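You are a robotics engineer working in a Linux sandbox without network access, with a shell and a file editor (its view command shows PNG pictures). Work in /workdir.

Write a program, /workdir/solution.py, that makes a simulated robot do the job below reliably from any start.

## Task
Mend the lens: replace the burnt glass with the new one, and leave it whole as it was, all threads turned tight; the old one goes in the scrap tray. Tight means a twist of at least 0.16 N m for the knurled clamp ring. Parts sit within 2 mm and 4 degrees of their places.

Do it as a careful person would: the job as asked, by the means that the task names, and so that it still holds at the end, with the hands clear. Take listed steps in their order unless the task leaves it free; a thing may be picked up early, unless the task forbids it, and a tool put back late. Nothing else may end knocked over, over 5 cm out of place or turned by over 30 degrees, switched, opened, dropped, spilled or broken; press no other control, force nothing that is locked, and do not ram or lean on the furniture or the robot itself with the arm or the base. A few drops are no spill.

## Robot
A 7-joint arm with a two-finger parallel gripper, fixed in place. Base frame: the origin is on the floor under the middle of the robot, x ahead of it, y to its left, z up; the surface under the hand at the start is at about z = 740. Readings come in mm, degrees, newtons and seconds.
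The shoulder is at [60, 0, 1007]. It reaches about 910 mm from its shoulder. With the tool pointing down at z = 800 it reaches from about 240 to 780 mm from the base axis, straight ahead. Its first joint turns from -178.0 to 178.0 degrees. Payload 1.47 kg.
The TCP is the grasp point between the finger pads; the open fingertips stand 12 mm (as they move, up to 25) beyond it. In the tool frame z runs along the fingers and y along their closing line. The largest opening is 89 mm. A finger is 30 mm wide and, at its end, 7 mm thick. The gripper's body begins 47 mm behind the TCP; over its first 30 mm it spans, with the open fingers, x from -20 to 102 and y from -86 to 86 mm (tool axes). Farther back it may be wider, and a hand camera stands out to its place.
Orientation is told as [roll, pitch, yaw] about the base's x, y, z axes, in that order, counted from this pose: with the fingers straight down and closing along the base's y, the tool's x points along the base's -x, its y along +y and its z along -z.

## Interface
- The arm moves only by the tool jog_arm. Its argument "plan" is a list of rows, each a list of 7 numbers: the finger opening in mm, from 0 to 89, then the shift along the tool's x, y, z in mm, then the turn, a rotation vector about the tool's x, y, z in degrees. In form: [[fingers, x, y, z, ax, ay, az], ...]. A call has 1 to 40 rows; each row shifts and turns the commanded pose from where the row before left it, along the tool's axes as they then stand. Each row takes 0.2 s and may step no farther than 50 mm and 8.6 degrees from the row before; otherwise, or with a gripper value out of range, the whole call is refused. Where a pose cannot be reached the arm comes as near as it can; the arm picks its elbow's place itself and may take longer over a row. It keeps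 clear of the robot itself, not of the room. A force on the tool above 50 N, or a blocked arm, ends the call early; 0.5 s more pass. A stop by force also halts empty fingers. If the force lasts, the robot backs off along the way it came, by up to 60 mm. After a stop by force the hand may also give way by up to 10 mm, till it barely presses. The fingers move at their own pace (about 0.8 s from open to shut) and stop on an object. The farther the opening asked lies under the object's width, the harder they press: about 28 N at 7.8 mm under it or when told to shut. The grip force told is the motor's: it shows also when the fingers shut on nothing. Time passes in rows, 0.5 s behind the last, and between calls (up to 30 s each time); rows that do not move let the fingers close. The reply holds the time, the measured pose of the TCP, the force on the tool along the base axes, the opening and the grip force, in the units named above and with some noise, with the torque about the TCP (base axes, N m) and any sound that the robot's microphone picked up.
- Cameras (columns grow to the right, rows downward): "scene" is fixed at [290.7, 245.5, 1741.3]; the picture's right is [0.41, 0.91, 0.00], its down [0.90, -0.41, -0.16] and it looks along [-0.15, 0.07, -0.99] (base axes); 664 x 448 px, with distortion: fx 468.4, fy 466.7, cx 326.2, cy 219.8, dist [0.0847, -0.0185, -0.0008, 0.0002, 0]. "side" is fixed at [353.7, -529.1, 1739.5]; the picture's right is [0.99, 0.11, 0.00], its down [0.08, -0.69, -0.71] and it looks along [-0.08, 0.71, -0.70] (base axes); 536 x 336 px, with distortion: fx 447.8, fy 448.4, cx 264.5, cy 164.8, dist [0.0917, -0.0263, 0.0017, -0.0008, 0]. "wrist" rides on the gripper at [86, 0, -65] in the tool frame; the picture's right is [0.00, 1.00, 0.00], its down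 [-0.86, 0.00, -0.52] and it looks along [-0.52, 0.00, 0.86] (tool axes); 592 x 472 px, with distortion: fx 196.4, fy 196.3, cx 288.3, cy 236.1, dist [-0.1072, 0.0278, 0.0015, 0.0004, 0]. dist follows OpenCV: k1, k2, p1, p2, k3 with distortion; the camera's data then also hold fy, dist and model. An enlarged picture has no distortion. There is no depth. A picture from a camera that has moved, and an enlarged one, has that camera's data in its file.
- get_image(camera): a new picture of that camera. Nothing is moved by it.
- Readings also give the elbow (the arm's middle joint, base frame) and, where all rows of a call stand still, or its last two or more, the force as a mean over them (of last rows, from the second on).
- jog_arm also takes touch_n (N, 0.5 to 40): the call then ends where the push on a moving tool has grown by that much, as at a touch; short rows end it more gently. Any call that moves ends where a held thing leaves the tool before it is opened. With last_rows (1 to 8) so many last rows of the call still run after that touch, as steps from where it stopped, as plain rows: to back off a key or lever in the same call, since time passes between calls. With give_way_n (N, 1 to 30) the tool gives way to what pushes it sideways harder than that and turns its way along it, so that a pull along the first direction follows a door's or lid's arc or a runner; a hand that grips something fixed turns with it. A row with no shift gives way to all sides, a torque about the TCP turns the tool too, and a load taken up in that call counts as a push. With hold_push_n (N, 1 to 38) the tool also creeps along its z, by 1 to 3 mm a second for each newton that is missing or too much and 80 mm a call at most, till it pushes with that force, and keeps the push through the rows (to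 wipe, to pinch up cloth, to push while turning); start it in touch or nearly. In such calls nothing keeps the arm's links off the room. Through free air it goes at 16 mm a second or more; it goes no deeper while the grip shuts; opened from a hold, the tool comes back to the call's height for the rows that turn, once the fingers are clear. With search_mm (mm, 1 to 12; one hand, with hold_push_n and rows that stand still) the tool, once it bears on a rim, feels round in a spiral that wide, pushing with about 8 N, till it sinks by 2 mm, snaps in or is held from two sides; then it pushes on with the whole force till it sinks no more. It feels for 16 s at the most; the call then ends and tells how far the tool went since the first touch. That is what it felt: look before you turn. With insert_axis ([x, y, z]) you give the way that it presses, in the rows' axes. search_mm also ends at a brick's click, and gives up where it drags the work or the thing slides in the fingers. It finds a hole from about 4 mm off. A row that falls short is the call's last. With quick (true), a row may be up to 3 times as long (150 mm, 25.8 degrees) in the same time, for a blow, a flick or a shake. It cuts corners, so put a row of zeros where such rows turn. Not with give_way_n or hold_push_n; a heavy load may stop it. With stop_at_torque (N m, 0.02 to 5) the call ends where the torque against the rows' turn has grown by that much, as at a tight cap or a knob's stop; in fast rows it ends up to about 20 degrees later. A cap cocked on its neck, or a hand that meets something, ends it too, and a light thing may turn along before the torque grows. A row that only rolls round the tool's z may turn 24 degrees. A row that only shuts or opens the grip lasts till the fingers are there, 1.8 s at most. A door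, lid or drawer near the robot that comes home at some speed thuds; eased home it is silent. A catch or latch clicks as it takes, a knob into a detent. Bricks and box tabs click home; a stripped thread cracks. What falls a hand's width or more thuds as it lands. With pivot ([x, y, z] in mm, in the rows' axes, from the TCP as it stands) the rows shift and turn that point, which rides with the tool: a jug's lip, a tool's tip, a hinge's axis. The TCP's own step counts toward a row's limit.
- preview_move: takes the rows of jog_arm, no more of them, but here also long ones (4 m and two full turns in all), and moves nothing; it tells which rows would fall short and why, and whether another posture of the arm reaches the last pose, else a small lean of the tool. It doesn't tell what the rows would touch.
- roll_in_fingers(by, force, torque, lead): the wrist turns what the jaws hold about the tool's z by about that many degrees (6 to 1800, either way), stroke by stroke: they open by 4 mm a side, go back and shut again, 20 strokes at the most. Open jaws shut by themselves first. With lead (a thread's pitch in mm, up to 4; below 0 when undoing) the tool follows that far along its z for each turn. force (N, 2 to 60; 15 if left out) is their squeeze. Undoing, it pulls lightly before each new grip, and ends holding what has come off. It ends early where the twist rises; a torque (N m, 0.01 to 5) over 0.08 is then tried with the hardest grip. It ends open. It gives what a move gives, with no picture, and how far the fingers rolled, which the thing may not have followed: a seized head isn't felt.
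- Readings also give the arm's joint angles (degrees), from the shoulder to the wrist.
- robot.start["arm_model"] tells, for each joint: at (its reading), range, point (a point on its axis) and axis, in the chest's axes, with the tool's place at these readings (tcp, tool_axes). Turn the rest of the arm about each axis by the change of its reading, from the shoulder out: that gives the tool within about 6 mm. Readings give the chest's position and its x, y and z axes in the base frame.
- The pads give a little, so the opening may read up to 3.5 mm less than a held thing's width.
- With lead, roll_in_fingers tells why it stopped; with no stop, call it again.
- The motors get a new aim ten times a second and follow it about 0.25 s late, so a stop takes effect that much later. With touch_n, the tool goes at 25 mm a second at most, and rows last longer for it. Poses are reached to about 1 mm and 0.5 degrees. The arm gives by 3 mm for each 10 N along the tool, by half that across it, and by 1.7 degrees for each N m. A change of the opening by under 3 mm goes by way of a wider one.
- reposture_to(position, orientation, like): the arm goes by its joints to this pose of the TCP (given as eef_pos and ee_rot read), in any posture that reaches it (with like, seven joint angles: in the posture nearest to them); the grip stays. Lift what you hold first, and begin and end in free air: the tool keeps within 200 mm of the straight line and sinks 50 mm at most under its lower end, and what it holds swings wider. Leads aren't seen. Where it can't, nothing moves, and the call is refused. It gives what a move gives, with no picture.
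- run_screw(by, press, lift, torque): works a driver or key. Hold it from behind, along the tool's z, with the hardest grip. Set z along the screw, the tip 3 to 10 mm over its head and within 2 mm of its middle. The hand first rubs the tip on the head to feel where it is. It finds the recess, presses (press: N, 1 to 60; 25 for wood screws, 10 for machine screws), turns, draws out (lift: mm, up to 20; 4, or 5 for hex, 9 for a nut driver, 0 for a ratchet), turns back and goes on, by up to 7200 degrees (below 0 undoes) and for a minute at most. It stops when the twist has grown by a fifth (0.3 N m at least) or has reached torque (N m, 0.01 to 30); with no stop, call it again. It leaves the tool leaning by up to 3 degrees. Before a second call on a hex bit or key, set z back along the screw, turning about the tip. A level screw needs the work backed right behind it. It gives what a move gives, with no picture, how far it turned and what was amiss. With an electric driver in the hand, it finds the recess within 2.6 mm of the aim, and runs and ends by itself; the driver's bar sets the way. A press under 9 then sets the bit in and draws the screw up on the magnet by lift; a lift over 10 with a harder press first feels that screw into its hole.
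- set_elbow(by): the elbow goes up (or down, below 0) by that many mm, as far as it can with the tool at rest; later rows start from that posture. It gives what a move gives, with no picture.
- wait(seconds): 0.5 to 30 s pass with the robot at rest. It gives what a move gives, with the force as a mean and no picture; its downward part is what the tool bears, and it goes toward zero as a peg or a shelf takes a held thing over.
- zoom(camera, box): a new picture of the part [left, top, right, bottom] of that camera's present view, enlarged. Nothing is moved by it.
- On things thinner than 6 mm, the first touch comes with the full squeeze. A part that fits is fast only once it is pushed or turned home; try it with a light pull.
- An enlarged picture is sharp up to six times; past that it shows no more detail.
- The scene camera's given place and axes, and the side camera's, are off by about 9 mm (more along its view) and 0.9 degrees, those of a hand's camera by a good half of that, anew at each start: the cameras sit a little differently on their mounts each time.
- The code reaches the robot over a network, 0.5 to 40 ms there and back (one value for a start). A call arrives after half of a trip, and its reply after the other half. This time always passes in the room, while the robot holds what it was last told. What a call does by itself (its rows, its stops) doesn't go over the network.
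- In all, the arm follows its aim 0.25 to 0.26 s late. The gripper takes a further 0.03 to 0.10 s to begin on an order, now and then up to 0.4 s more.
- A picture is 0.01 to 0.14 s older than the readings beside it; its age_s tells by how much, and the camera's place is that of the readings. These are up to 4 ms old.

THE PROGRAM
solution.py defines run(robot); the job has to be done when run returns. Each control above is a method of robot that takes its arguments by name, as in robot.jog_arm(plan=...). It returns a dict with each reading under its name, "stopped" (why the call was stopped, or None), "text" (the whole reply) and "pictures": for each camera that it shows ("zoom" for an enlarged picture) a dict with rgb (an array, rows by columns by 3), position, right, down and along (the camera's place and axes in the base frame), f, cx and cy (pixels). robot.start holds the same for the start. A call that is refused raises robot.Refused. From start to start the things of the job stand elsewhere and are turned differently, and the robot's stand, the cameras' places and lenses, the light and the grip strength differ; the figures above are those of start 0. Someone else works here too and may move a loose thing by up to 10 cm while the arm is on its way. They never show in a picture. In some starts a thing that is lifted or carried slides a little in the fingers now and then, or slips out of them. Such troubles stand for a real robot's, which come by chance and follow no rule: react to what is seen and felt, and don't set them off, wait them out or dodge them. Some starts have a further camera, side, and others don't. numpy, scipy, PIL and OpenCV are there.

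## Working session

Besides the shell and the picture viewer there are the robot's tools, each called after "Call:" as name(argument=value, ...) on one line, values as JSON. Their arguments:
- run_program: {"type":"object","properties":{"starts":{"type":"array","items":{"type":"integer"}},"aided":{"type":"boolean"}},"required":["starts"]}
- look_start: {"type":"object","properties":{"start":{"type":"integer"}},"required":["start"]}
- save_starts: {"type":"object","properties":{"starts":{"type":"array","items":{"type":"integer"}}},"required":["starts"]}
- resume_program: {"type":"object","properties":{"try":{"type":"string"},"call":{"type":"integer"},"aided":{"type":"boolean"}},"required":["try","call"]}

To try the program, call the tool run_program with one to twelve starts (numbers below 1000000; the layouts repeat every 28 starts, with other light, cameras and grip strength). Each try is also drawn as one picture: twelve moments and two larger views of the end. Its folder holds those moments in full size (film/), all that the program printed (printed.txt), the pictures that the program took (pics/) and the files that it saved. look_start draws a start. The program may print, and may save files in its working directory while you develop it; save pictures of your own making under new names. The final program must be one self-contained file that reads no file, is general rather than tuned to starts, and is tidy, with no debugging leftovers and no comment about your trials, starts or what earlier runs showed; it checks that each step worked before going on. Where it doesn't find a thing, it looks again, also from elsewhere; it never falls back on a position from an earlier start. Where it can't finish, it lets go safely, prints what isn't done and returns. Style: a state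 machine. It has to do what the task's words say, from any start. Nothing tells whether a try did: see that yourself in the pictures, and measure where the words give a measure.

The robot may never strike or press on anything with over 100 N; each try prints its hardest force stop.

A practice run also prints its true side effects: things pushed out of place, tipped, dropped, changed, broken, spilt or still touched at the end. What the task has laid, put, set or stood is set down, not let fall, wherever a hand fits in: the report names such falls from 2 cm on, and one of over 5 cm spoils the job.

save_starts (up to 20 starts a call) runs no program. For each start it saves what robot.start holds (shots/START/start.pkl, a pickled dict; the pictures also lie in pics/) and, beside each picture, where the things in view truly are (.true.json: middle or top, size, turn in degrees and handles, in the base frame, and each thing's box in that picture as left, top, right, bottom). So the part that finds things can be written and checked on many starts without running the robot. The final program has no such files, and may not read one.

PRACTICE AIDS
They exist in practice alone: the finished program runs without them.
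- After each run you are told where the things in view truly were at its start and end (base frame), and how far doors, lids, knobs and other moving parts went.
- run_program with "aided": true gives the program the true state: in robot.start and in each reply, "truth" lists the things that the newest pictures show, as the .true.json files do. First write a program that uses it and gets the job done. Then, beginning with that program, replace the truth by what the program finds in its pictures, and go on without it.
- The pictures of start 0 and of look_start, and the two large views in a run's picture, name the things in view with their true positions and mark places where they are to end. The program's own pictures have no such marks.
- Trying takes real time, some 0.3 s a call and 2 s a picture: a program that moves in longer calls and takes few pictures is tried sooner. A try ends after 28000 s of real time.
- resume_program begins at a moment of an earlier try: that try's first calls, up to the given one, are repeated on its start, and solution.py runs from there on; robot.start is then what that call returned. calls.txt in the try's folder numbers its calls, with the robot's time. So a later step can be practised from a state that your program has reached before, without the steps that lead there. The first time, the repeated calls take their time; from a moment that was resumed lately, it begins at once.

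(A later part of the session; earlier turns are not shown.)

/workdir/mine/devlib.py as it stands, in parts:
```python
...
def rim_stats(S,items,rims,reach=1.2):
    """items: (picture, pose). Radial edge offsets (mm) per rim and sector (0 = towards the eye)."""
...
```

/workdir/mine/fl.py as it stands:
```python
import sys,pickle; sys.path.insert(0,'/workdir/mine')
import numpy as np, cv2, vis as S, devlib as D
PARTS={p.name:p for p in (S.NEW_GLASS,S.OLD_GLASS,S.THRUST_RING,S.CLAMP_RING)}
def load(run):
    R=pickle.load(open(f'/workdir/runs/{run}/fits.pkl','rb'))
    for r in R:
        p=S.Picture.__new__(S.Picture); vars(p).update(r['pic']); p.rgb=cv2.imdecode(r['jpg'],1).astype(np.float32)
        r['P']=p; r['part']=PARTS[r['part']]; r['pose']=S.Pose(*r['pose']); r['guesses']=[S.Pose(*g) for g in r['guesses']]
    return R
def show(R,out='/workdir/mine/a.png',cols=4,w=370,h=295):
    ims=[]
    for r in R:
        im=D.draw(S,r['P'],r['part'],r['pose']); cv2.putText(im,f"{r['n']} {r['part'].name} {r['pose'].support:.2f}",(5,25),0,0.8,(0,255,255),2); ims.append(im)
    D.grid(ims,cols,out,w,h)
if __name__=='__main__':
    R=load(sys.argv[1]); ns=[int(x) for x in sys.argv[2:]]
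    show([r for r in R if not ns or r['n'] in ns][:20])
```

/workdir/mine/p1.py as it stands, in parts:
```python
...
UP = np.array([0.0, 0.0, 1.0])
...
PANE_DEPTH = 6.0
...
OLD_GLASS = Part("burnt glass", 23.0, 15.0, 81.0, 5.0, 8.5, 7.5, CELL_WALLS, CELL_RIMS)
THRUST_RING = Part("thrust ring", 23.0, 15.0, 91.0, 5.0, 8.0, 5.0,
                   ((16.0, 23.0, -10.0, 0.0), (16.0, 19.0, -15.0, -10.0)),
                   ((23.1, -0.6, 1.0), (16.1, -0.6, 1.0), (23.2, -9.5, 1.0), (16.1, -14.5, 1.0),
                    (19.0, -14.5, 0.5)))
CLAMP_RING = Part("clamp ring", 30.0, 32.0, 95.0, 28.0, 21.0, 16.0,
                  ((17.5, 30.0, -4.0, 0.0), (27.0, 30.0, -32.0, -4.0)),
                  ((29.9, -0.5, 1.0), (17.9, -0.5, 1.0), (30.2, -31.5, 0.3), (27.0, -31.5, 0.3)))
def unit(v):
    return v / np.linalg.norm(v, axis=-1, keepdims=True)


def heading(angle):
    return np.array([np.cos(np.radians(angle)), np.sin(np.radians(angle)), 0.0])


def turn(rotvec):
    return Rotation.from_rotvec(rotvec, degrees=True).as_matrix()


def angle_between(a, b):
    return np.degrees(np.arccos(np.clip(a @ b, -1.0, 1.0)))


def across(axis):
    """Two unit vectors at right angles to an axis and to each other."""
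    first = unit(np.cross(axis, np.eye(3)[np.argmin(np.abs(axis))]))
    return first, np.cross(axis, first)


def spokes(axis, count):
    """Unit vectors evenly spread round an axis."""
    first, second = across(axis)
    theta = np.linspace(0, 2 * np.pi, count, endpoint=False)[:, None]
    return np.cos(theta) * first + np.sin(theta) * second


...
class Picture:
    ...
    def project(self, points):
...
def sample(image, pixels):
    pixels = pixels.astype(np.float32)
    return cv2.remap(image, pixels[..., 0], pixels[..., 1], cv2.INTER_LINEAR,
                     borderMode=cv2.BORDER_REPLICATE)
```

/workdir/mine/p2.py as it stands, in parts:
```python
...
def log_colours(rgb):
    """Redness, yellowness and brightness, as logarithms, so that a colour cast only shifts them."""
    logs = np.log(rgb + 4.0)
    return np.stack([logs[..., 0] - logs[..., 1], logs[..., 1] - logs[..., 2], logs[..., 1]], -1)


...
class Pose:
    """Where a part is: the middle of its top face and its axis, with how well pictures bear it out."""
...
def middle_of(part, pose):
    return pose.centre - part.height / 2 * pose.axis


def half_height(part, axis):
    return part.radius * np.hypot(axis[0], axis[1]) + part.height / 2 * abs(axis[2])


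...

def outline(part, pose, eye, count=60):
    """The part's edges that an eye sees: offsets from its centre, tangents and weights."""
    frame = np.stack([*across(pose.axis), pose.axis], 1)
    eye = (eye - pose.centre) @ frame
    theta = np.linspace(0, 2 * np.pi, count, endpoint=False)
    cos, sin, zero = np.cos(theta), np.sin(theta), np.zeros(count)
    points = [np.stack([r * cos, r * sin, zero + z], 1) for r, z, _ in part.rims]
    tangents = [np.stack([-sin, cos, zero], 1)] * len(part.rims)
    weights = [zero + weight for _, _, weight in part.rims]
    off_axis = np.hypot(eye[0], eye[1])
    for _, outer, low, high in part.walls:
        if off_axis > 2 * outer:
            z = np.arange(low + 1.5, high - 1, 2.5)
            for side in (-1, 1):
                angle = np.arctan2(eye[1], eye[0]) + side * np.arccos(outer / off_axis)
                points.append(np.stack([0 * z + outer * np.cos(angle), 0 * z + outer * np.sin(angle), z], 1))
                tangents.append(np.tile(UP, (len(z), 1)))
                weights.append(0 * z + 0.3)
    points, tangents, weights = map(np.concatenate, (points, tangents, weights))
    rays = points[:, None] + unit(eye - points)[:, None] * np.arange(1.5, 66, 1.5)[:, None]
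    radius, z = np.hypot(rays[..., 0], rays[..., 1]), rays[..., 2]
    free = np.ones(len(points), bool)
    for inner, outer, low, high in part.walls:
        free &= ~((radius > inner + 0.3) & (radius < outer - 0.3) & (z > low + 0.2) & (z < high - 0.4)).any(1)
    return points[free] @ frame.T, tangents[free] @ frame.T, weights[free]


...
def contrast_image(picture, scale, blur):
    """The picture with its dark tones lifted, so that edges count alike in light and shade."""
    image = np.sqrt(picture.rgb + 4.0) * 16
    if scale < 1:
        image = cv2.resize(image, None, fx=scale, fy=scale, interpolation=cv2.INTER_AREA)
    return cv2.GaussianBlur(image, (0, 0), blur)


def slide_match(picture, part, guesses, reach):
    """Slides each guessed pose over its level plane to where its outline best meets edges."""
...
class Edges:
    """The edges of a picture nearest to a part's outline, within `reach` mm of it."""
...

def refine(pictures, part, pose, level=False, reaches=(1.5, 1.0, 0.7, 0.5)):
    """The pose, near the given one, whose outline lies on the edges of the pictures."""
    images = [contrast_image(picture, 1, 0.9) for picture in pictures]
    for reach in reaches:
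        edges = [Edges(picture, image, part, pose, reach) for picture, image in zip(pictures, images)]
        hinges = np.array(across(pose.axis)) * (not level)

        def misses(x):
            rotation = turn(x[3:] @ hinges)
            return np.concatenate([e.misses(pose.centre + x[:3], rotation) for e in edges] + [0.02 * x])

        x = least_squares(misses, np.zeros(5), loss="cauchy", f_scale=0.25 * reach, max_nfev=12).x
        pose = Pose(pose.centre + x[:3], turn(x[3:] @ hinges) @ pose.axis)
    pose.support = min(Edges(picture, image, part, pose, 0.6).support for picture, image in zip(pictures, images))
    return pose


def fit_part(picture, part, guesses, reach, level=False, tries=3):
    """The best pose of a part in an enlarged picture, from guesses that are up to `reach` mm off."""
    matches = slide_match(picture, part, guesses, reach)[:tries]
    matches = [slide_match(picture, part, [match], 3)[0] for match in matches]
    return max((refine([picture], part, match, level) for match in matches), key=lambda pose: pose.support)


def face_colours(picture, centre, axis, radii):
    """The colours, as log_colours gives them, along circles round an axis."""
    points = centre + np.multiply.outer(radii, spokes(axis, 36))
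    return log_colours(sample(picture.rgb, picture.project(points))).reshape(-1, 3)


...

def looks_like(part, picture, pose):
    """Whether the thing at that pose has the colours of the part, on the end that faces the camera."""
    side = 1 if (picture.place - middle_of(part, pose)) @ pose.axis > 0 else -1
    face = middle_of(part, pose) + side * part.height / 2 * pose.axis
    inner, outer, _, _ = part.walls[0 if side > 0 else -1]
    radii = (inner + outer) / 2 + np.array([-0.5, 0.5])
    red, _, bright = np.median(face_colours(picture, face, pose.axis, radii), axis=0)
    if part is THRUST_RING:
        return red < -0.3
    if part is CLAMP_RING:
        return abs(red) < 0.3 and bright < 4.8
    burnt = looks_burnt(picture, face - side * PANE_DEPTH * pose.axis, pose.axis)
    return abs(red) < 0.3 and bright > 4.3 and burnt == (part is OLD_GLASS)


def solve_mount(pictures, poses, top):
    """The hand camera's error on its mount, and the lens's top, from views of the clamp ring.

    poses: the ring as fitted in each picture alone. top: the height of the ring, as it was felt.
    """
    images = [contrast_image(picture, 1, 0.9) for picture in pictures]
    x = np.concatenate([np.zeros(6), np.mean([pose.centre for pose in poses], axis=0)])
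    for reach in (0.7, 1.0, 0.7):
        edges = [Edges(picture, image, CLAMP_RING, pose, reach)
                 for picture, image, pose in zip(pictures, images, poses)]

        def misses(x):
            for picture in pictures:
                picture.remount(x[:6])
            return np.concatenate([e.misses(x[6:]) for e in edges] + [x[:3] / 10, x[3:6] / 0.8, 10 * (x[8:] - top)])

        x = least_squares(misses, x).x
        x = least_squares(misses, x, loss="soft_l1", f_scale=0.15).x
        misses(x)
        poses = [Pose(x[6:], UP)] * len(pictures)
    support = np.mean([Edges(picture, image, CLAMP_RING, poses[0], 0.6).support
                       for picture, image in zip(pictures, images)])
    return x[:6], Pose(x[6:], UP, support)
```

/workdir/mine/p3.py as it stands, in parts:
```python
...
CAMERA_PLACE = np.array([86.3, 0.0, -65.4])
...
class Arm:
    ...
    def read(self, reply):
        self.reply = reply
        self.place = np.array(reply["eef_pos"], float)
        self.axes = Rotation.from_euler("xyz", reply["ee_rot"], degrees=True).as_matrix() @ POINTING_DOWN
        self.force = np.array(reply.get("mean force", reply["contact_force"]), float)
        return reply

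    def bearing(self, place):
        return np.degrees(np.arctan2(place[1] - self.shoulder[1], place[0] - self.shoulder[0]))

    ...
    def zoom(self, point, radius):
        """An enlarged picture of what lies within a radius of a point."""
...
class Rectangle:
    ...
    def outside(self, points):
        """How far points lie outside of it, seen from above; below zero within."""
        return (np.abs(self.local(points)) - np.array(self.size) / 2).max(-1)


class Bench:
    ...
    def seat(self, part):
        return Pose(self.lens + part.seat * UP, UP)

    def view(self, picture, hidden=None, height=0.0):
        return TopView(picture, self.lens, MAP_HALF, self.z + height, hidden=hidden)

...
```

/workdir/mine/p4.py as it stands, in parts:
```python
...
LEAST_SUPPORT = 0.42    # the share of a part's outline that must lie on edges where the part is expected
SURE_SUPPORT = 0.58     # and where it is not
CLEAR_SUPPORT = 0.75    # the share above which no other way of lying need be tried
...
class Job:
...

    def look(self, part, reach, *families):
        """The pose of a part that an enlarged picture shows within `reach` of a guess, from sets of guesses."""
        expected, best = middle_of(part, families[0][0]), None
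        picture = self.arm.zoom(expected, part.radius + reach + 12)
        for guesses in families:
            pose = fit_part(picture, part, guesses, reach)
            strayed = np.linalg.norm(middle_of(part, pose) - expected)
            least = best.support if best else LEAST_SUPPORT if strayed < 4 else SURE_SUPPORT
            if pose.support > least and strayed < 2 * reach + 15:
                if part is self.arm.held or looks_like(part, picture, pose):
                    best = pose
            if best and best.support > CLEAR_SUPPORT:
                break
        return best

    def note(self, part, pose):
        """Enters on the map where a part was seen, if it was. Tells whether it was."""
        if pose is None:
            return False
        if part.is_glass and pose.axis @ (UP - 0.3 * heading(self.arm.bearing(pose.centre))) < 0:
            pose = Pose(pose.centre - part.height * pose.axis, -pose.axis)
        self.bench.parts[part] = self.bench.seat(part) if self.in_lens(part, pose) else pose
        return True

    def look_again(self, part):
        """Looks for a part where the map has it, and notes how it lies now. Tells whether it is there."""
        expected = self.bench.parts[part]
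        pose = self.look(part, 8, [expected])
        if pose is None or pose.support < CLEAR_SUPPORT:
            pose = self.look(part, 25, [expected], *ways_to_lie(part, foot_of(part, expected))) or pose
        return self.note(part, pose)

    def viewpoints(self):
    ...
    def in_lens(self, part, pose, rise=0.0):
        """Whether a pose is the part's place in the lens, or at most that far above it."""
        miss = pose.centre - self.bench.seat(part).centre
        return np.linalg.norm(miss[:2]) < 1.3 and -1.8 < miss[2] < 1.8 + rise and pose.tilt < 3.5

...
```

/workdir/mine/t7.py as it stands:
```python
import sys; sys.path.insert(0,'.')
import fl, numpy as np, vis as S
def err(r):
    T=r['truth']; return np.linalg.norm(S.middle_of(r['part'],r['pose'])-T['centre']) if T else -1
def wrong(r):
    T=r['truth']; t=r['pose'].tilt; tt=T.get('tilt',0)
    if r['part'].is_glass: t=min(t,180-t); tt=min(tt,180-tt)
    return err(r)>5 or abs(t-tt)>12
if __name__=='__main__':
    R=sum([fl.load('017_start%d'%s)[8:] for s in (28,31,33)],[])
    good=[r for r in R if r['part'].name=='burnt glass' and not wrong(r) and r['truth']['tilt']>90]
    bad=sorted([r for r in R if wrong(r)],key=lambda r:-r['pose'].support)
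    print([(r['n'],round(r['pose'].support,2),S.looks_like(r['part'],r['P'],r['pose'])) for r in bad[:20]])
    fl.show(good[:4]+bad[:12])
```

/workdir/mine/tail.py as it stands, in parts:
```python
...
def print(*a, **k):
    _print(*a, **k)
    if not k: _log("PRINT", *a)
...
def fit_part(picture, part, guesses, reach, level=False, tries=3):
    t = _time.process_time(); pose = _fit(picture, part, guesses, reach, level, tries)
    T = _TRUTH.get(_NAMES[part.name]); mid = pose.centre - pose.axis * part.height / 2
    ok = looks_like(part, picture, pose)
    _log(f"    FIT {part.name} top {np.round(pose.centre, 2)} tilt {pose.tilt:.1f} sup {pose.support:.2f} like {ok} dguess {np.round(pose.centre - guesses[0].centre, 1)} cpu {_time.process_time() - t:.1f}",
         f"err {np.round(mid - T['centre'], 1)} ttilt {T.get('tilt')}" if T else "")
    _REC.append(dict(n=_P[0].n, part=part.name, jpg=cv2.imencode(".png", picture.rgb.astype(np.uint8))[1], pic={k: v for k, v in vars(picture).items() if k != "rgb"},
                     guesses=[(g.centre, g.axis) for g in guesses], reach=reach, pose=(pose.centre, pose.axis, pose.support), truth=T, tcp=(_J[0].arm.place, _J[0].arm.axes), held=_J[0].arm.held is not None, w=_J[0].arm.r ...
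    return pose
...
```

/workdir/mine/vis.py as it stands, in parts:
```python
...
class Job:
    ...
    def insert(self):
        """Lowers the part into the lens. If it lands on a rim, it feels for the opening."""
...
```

View /workdir/mine/a.png

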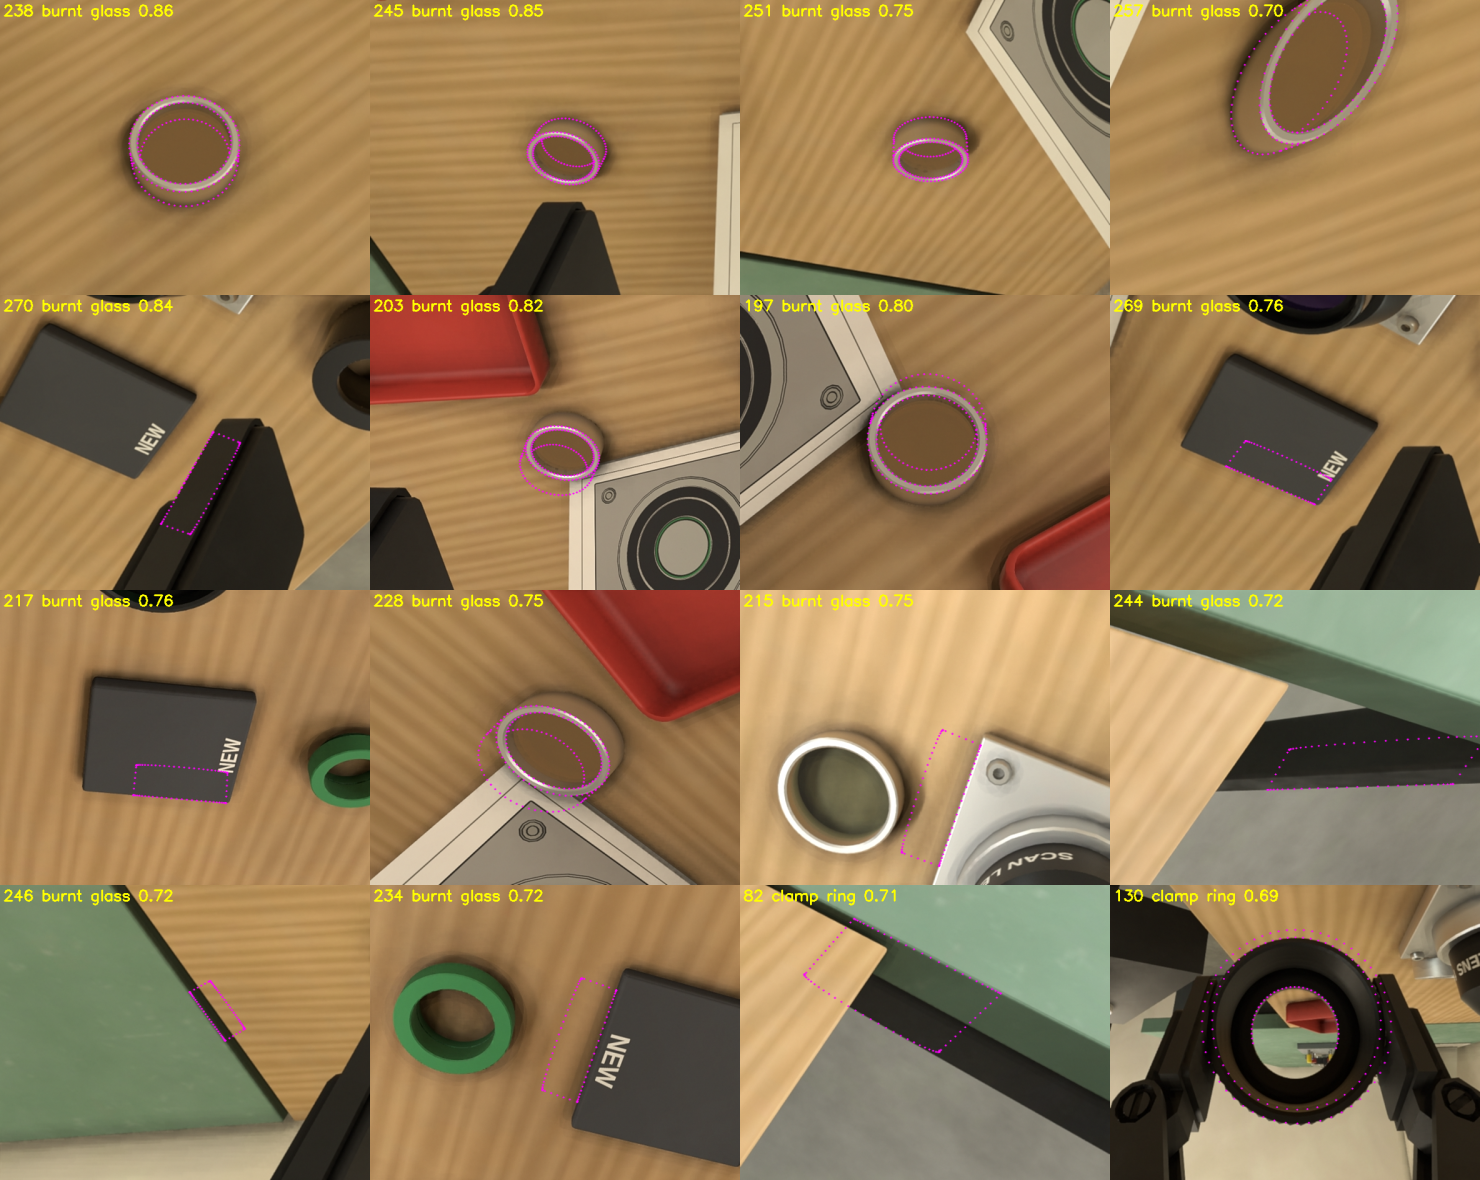

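```bash
cd /workdir/mine && cat > t8.py <<'E'
import sys,glob,os,pickle; sys.path.insert(0,'.')
import fl, numpy as np, vis as S
from t7 import wrong
out=[]
for d in sorted(glob.glob('/workdir/runs/01[3-7]*')):
    run=os.path.basename(d)
    if not os.path.exists(d+'/fits.pkl'): continue
    for r in fl.load(run):
        p,part,pose=r['P'],r['part'],r['pose']
        if not part.is_glass or pose.support<.65 or r['held'] or (run.startswith('017') and wrong(r)): continue
        pane=S.face_colours(p,pose.centre-6*pose.axis,pose.axis,[7,9,11]); rim=np.median(S.face_colours(p,pose.centre,pose.axis,[20.75,21.75]),0)
        out.append((part.name,run,r['n'],pane,rim))
pickle.dump(out,open('/tmp/pane.pkl','wb'))
import matplotlib; matplotlib.use('Agg'); import matplotlib.pyplot as plt
f,ax=plt.subplots(1,2,figsize=(12,5))
for n,run,k,pane,rim in out:
    m=np.median(pane,0); c='r' if n[0]=='b' else 'b'
    ax[0].plot(m[0],m[1],c+'.'); ax[1].plot(m[0]-rim[0],m[1]-rim[1],c+'.')
plt.savefig('a.png')
E
python3 t8.py 2>&1 | tail -1; python3 - <<'E'
import pickle,numpy as np
O=pickle.load(open('/tmp/pane.pkl','rb'))
for name in ('burnt glass','new glass'):
    v=np.array([[*np.median(o[3],0),*(np.median(o[3],0)-o[4]),*(np.percentile(o[3],65,axis=0)-o[4])[:2]] for o in O if o[0]==name])
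    print(name,len(v))
    for q in (0,3,25,50,75,97,100): print('  ',q,np.round(np.percentile(v,q,axis=0),2))
E
```

```text
ModuleNotFoundError: No module named 'matplotlib'
burnt glass 129
   0 [ 0.03  0.05  4.31  0.04  0.05 -0.95  0.16  0.25]
   3 [ 0.04  0.06  4.39  0.06  0.07 -0.89  0.19  0.27]
   25 [ 0.23  0.4   4.49  0.2   0.31 -0.64  0.21  0.31]
   50 [ 0.26  0.43  4.58  0.21  0.32 -0.55  0.21  0.33]
   75 [ 0.29  0.46  4.68  0.21  0.33 -0.53  0.22  0.34]
   97 [ 0.32  0.5   4.88  0.26  0.41 -0.47  0.27  0.42]
   100 [ 0.33  0.52  5.05  0.28  0.44 -0.39  0.28  0.45]
new glass 101
   0 [-0.02 -0.21  3.33 -0.03 -0.26 -1.83 -0.02 -0.25]
   3 [ 0.03 -0.17  3.55  0.   -0.25 -1.77  0.01 -0.23]
   25 [ 0.06 -0.04  3.97  0.03 -0.16 -1.11  0.03 -0.12]
   50 [ 0.09  0.27  4.11  0.03  0.16 -1.01  0.04  0.17]
   75 [ 0.11  0.32  4.26  0.05  0.22 -0.78  0.06  0.22]
   97 [ 0.16  0.39  4.56  0.08  0.27 -0.7   0.09  0.28]
   100 [ 0.17  0.43  4.62  0.13  0.29 -0.69  0.13  0.3 ]
```

```bash
cd /workdir/mine && python3 - <<'E'
import sys; sys.path.insert(0,'.')
import fl, numpy as np, vis as S
from t7 import wrong
R=sum([fl.load('017_start%d'%s)[8:] for s in (28,31,33)],[])
sel=[r for r in R if not r['part'].is_glass and r['truth'].get('tilt',0)>20 and (not wrong(r) or r['held'])]
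sel=[r for r in sel if r['part'].name[0]=='c'][:8]+[r for r in sel if r['part'].name[0]=='t'][:8]
for r in sel: print(r['n'],r['part'].name,r['held'],'tilt',round(r['pose'].tilt),r['truth']['tilt'],'sup',round(r['pose'].support,2),np.round(S.middle_of(r['part'],r['pose'])-r['truth']['centre'],1))
fl.show(sel)
E
```

```text
87 clamp ring False tilt 179 180 sup 0.76 [-0.8 -2.   0.6]
90 clamp ring False tilt 179 180 sup 0.82 [-0.8  1.3 -2.4]
102 clamp ring True tilt 179 179 sup 0.69 [ 0.8 -0.3  0.4]
108 clamp ring False tilt 179 180 sup 0.62 [-0.6  0.  -0.2]
109 clamp ring False tilt 179 180 sup 0.65 [-0.6 -0.1 -0.3]
109 clamp ring False tilt 179 180 sup 0.66 [-0.6 -0.1 -0.3]
116 clamp ring False tilt 179 180 sup 0.64 [ 0.9 -0.9 -3.3]
119 clamp ring False tilt 180 180 sup 0.7 [-0.4 -0.4 -0.6]
171 thrust ring False tilt 179 180 sup 0.88 [0.1 1.3 1. ]
174 thrust ring False tilt 180 180 sup 0.82 [-0.1  0.3  0.5]
184 thrust ring True tilt 180 180 sup 0.75 [ 0.2 -0.4 -0. ]
190 thrust ring False tilt 180 180 sup 0.9 [0.2 0.5 0.2]
192 thrust ring False tilt 179 180 sup 0.89 [0.7 1.1 0.7]
200 thrust ring True tilt 90 89 sup 0.67 [ 0.6 -0.4 -0.4]
206 thrust ring False tilt 90 90 sup 0.8 [1.  0.  0.1]
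208 thrust ring False tilt 89 90 sup 0.66 [ 0.6 -0.2 -0.6]
```

View /workdir/mine/a.png

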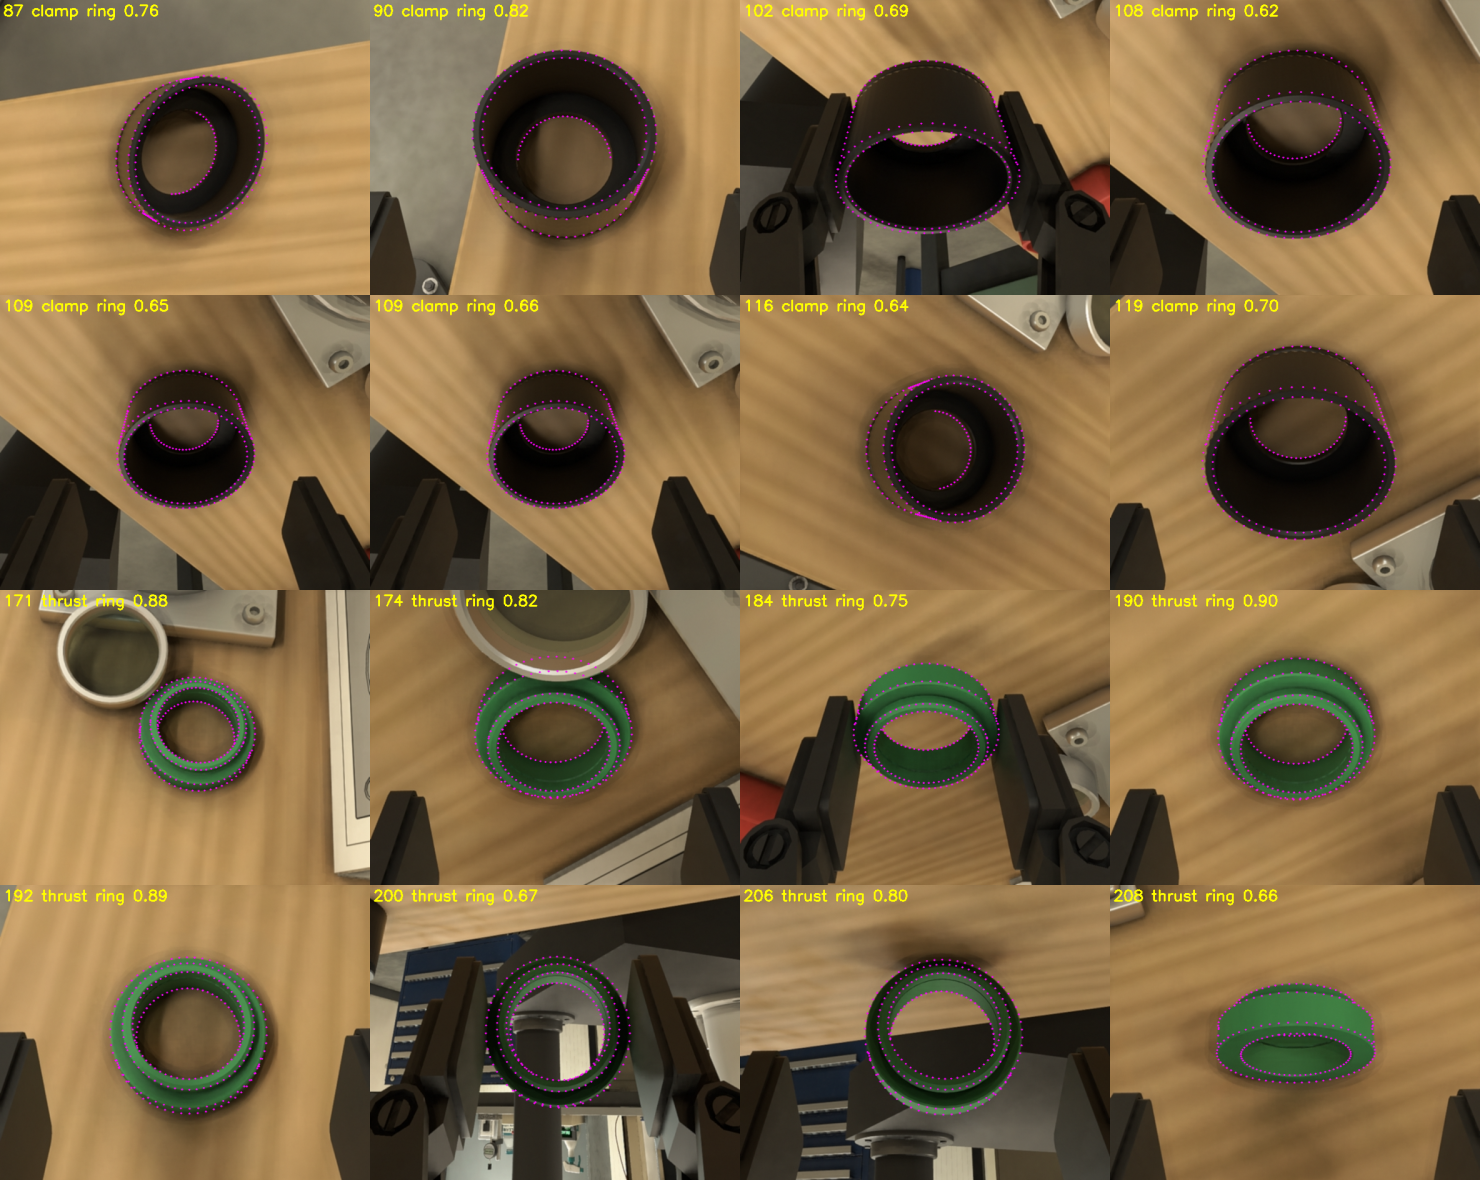

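```bash
cd /workdir/mine && cat > ed.py <<'E'
def sub(f,*pairs):
    s=open(f).read()
    for a,b in pairs:
        assert s.count(a)==1,(f,s.count(a),a)
        s=s.replace(a,b)
    open(f,'w').write(s)
def between(f,a,b,new):
    s=open(f).read(); i=s.index(a); j=s.index(b,i); open(f,'w').write(s[:i]+new+s[j:])
E
python3 - <<'E'
from ed import *
sub('p2.py',
('''    weights = [zero + weight for _, _, weight in part.rims]
''','''    weights = [zero + (weight if eye[2] > -part.height / 2 else 1.0) for _, _, weight in part.rims]
'''),
('''def outline(part, pose, eye, count=60):''','''def is_edge_on(part, pose, eye):
    """Whether a part is seen so nearly from its side that any straight edge would pass for its rims."""
    return abs(unit(eye - middle_of(part, pose)) @ pose.axis) < 0.3


def outline(part, pose, eye, count=60):'''),
('''    matches = slide_match(picture, part, guesses, reach)[:tries]
    matches = [slide_match(picture, part, [match], 3)[0] for match in matches]
    return max((refine([picture], part, match, level) for match in matches), key=lambda pose: pose.support)
''','''    guesses = [guess for guess in guesses if not is_edge_on(part, guess, picture.place)] or guesses[:1]
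    matches = [slide_match(picture, part, [match], 3)[0] for match in slide_match(picture, part, guesses, reach)[:3]]
    poses = [refine(picture, part, match, level) for match in matches]
    for pose in poses:
        pose.support *= not is_edge_on(part, pose, picture.place)
    return max(poses, key=lambda pose: pose.support)
'''),
('def fit_part(picture, part, guesses, reach, level=False, tries=3):','def fit_part(picture, part, guesses, reach, level=False):'),
)
between('p2.py','def refine(','def fit_part','''def refine(picture, part, pose, level):
    """The pose, near the given one, whose outline lies on the picture's edges. level: its axis stays as it is."""
    image = contrast_image(picture, 1, 0.9)
    for reach in (1.5, 1.0, 0.7, 0.5):
        edges = Edges(picture, image, part, pose, reach)
        hinges = np.array(across(pose.axis)) * (not level)

        def misses(x):
            return np.append(edges.misses(pose.centre + x[:3], turn(x[3:] @ hinges)), 0.02 * x)

        x = least_squares(misses, np.zeros(5), loss="cauchy", f_scale=0.25 * reach, max_nfev=12).x
        pose = Pose(pose.centre + x[:3], turn(x[3:] @ hinges) @ pose.axis)
    pose.support = Edges(picture, image, part, pose, 0.6).support
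    return pose


''')
between('p2.py','def face_colours(','def solve_mount','''def face_colours(picture, part, pose, radii, depth=0.0):
    """The colours, as log_colours gives them, along circles on the end of a part that faces the camera."""
    middle = middle_of(part, pose)
    facing = pose.axis * np.sign((picture.place - middle) @ pose.axis)
    points = middle + (part.height / 2 - depth) * facing + np.multiply.outer(radii, spokes(facing, 36))
    return log_colours(sample(picture.rgb, picture.project(points))).reshape(-1, 3)


def looks_like(part, picture, pose, unknown):
    """Whether the thing at that pose has the colours of the part. unknown: it might be the other glass."""
    inner, outer, _, _ = part.walls[0 if (picture.place - pose.centre) @ pose.axis > 0 else -1]
    rim = np.median(face_colours(picture, part, pose, (inner + outer) / 2 + np.array([-0.5, 0.5])), axis=0)
    if part is THRUST_RING:
        return rim[0] < -0.3
    if part is CLAMP_RING:
        return abs(rim[0]) < 0.3 and rim[2] < 4.8
    red, yellow, _ = (face_colours(picture, part, pose, [7, 9, 11], PANE_DEPTH) - rim).T
    amber = np.percentile(red * (yellow > 0.15) * (red < 0.45), 65)
    right_pane = amber > 0.13 if part is OLD_GLASS else amber < 0.16
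    return abs(rim[0]) < 0.3 and rim[2] > 4.3 and (right_pane or not unknown)


''')
between('p4.py','    def look(self, part','    def look_again','''    def look(self, part, reach, *families):
        """The pose of a part that an enlarged picture shows within `reach` of a guess.

        families: sets of guesses, the likeliest first. A later one has to fit clearly better.
        """
        expected, best = middle_of(part, families[0][0]), None
        picture = self.arm.zoom(expected, part.radius + reach + 12)
        unknown = self.bench is None or part not in self.bench.parts
        for guesses in families:
            pose = fit_part(picture, part, guesses, reach)
            strayed = np.linalg.norm(middle_of(part, pose) - expected)
            least = best.support + 0.08 if best else LEAST_SUPPORT if strayed < 4 else SURE_SUPPORT
            if (pose.support > least and strayed < 2 * reach + 15
                    and (part is self.arm.held or looks_like(part, picture, pose, unknown))):
                best = pose
            if best and best.support > CLEAR_SUPPORT:
                break
        return best

    def note(self, part, pose):
        """Enters on the map where a part was seen, if it was. Tells whether it was."""
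        arm, bench = self.arm, self.bench
        if pose is None:
            return False
        if part.is_glass and pose.axis @ (UP - 0.3 * heading(arm.bearing(pose.centre))) < 0:
            pose = Pose(pose.centre - part.height * pose.axis, -pose.axis)
        if self.in_lens(part, pose):
            pose = bench.seat(part)
        bench.parts[part] = bench.grounded(part, pose, arm.place + arm.axes @ CAMERA_PLACE)
        return True

''')
sub('p3.py',('''    def view(self, picture, hidden=None, height=0.0):''','''    def grounded(self, part, pose, eye):
        """A pose that all but rests squarely on the bench, slid along the line of sight until it does."""
        axis = min((UP, -UP, unit(pose.axis * [1, 1, 0] + 1e-9)), key=lambda axis: angle_between(axis, pose.axis))
        middle = middle_of(part, pose)
        rise = middle[2] - half_height(part, axis) - self.z
        in_tray = self.tray is not None and self.tray.outside(middle) < 0
        if abs(rise) > 4.5 or angle_between(axis, pose.axis) > 3 or in_tray:
            return pose
        middle = middle - rise * (middle - eye) / (middle - eye)[2]
        return Pose(middle + part.height / 2 * axis, axis)

    def view(self, picture, hidden=None, height=0.0):'''))
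sub('tail.py',('def fit_part(picture, part, guesses, reach, level=False, tries=3):','def fit_part(picture, part, guesses, reach, level=False):'),('reach, level, tries)','reach, level)'),
('looks_like(part, picture, pose)','looks_like(part, picture, pose, True)'))
E
./build.sh; cat > t9.py <<'E'
import sys,glob,os; sys.path.insert(0,'.')
import fl, numpy as np, vis as S
from t7 import wrong
from multiprocessing import Pool
def job(run):
    out=[]
    for r in fl.load(run)[7:]:
        if not r['truth']: continue
        was=not wrong(r); old=r['pose'].support
        r['pose']=S.fit_part(r['P'],r['part'],r['guesses'],r['reach'])
        out.append((run[-2:],r['n'],r['part'].name,r['held'],r['truth'].get('tilt'),round(r['pose'].tilt),was,not wrong(r),round(float(old),2),round(float(r['pose'].support),2),bool(S.looks_like(r['part'],r['P'],r['pose'],True))))
    return out
O=sum(Pool(2).map(job,[os.path.basename(d) for d in sorted(glob.glob('/workdir/runs/%s*'%sys.argv[1]))]),[])
print('false accepted:'); [print(' ',o) for o in O if not o[7] and o[9]>.55 and (o[10] or o[3])]
print('true weak:'); [print(' ',o) for o in O if (o[7] or o[6]) and (o[9]<.6 or not o[7] or not (o[10] or o[3]))]
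print(len(O),sum(o[7] for o in O))
E
python3 t9.py 017
```

```text
1448 vis.py
false accepted:
  ('28', 87, 'clamp ring', False, 180, 0, False, False, 0.57, 0.57, True)
  ('28', 87, 'clamp ring', False, 180, 179, True, False, 0.76, 0.85, True)
  ('28', 116, 'clamp ring', False, 180, 179, True, False, 0.64, 0.85, True)
  ('28', 171, 'thrust ring', False, 180, 0, False, False, 0.65, 0.65, True)
  ('28', 238, 'burnt glass', False, 180, 60, False, False, 0.62, 0.62, True)
  ('28', 281, 'burnt glass', False, 180, 41, False, False, 0.57, 0.57, True)
  ('31', 88, 'clamp ring', False, 180, 6, False, False, 0.58, 0.58, True)
  ('31', 104, 'clamp ring', True, 90, 88, True, False, 0.69, 0.57, True)
  ('31', 149, 'thrust ring', False, 180, 0, False, False, 0.58, 0.58, True)
  ('33', 197, 'burnt glass', False, 180, 50, False, False, 0.8, 0.8, True)
  ('33', 203, 'burnt glass', False, 180, 91, False, False, 0.82, 0.82, True)
  ('33', 228, 'burnt glass', False, 180, 88, False, False, 0.75, 0.75, True)
true weak:
  ('28', 83, 'clamp ring', False, 180, 177, False, True, 0.43, 0.42, True)
  ('28', 87, 'clamp ring', False, 180, 179, True, False, 0.76, 0.85, True)
  ('28', 108, 'clamp ring', False, 180, 179, True, True, 0.62, 0.57, True)
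  ('28', 109, 'clamp ring', False, 180, 179, True, True, 0.65, 0.58, True)
  ('28', 109, 'clamp ring', False, 180, 179, True, True, 0.66, 0.59, True)
  ('28', 116, 'clamp ring', False, 180, 179, True, False, 0.64, 0.85, True)
  ('28', 136, 'clamp ring', False, 90, 89, True, True, 0.69, 0.58, True)
  ('28', 137, 'clamp ring', False, 90, 89, True, True, 0.66, 0.57, True)
  ('28', 137, 'clamp ring', False, 90, 87, True, False, 0.56, 0.4, True)
  ('28', 140, 'clamp ring', False, 90, 91, True, True, 0.62, 0.32, True)
  ('28', 149, 'clamp ring', True, 1, 10, True, False, 0.82, 0.29, False)
  ('28', 218, 'thrust ring', True, 1, 9, True, True, 0.7, 0.48, False)
  ('28', 281, 'burnt glass', False, 180, 3, True, True, 0.56, 0.56, True)
  ('31', 88, 'clamp ring', False, 180, 178, True, True, 0.69, 0.51, True)
  ('31', 104, 'clamp ring', True, 90, 88, True, False, 0.69, 0.57, True)
  ('31', 111, 'clamp ring', False, 90, 89, True, True, 0.66, 0.57, True)
  ('31', 111, 'clamp ring', False, 90, 90, True, True, 0.54, 0.42, True)
  ('31', 114, 'clamp ring', False, 90, 91, True, True, 0.72, 0.33, True)
  ('31', 126, 'clamp ring', True, 0, 6, True, True, 0.9, 0.49, True)
  ('31', 170, 'thrust ring', False, 90, 89, True, True, 0.59, 0.59, True)
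  ('31', 170, 'thrust ring', False, 90, 91, True, True, 0.53, 0.53, True)
  ('33', 80, 'clamp ring', False, 180, 179, True, True, 0.6, 0.5, True)
  ('33', 95, 'clamp ring', True, 179, 179, True, True, 0.76, 0.53, True)
  ('33', 114, 'clamp ring', True, 180, 180, True, True, 0.69, 0.53, True)
  ('33', 134, 'clamp ring', True, 90, 86, True, False, 0.65, 0.19, True)
  ('33', 141, 'clamp ring', False, 90, 88, True, True, 0.67, 0.58, True)
  ('33', 157, 'clamp ring', True, 1, 6, True, False, 0.8, 0.34, True)
  ('33', 215, 'burnt glass', False, 180, 4, True, True, 0.37, 0.37, True)
555 99
```

```bash
cd /workdir/mine && python3 - <<'E'
import sys; sys.path.insert(0,'.')
import fl, numpy as np, vis as S, devlib as D
from t7 import wrong
R=sum([fl.load('017_start%d'%s)[8:] for s in (28,31,33)],[])
sel=[r for r in R if r['part'] is S.CLAMP_RING and r['truth'].get('tilt',0)==180 and not wrong(r) and not r['held'] and r['reach']<10]
items=[]
for r in sel:
    c=r['pose'].centre; e=r['P'].place; c=c-(c[2]-740)*(c-e)/(c-e)[2]
    print(r['n'],np.round(r['pose'].centre,1),np.round(c[:2]-r['truth']['centre'][:2],1)); items.append((r['P'],S.Pose(c,-S.UP)))
D.rim_stats(S,items,[(30,-31.5),(27,-31.5),(27,-32),(17.9,-.5),(17.5,-4),(29.9,-.5)],1.6)
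r=sel[-1]; import cv2; ims=[cv2.resize((255*(x['P'].rgb[...,::-1]/255)**.6).astype(np.uint8),None,fx=1.3,fy=1.3) for x in (sel[1],sel[2])]
cv2.imwrite('a.png',np.hstack(ims))
E
```

```text
90 [103.2 375.5 737.6] [-0.2  1. ]
108 [199.7 333.1 739.8] [-0.4  0.2]
119 [199.6 332.7 739.4] [-0.7 -0.3]
91 [252.4 426.  740.7] [0.2 0.2]
83 [290.8 246.5 737.5] [-0.6 -0.2]
101 [273.9 335.8 739.6] [-0.3 -0.1]
104 [272.5 336.9 737.4] [-0.8  0.2]
120 [274.6 335.6 739.4] [-0.8 -0.4]
123 [274.2 336.  739.8] [-0.7 -0.1]
(30, -31.5) -0.40±0.44/16 -0.35±0.43/25 -0.40±0.23/36 -0.32±0.21/36 -0.15±0.40/35 -0.10±0.32/33
(27, -31.5) -0.30±0.57/18 -0.30±0.36/23 +0.40±0.65/11 -0.45±0.63/15 -0.75±0.53/17 -0.80±0.66/15
(27, -32) -0.05±0.62/18 -0.15±0.36/23 +0.35±0.64/12 -0.67±0.66/15 -1.05±0.52/17 -1.20±0.65/15
(17.9, -0.5) -0.20±0.73/14 -0.20±0.81/6 +0.40±0.66/17 +0.70±0.44/16 +0.05±0.62/18 +0.00±0.26/21
(17.5, -4) +0.75±0.98/15 +0.58±0.97/8 +0.60±0.65/22 +0.35±0.68/16 -0.90±1.09/16 -1.10±1.17/21
(29.9, -0.5) -0.10±0.45/23 -0.05±0.44/20 +0.08±0.93/14 -0.75±0.99/5 -0.45±0.91/3 -0.05±0.84/3
```

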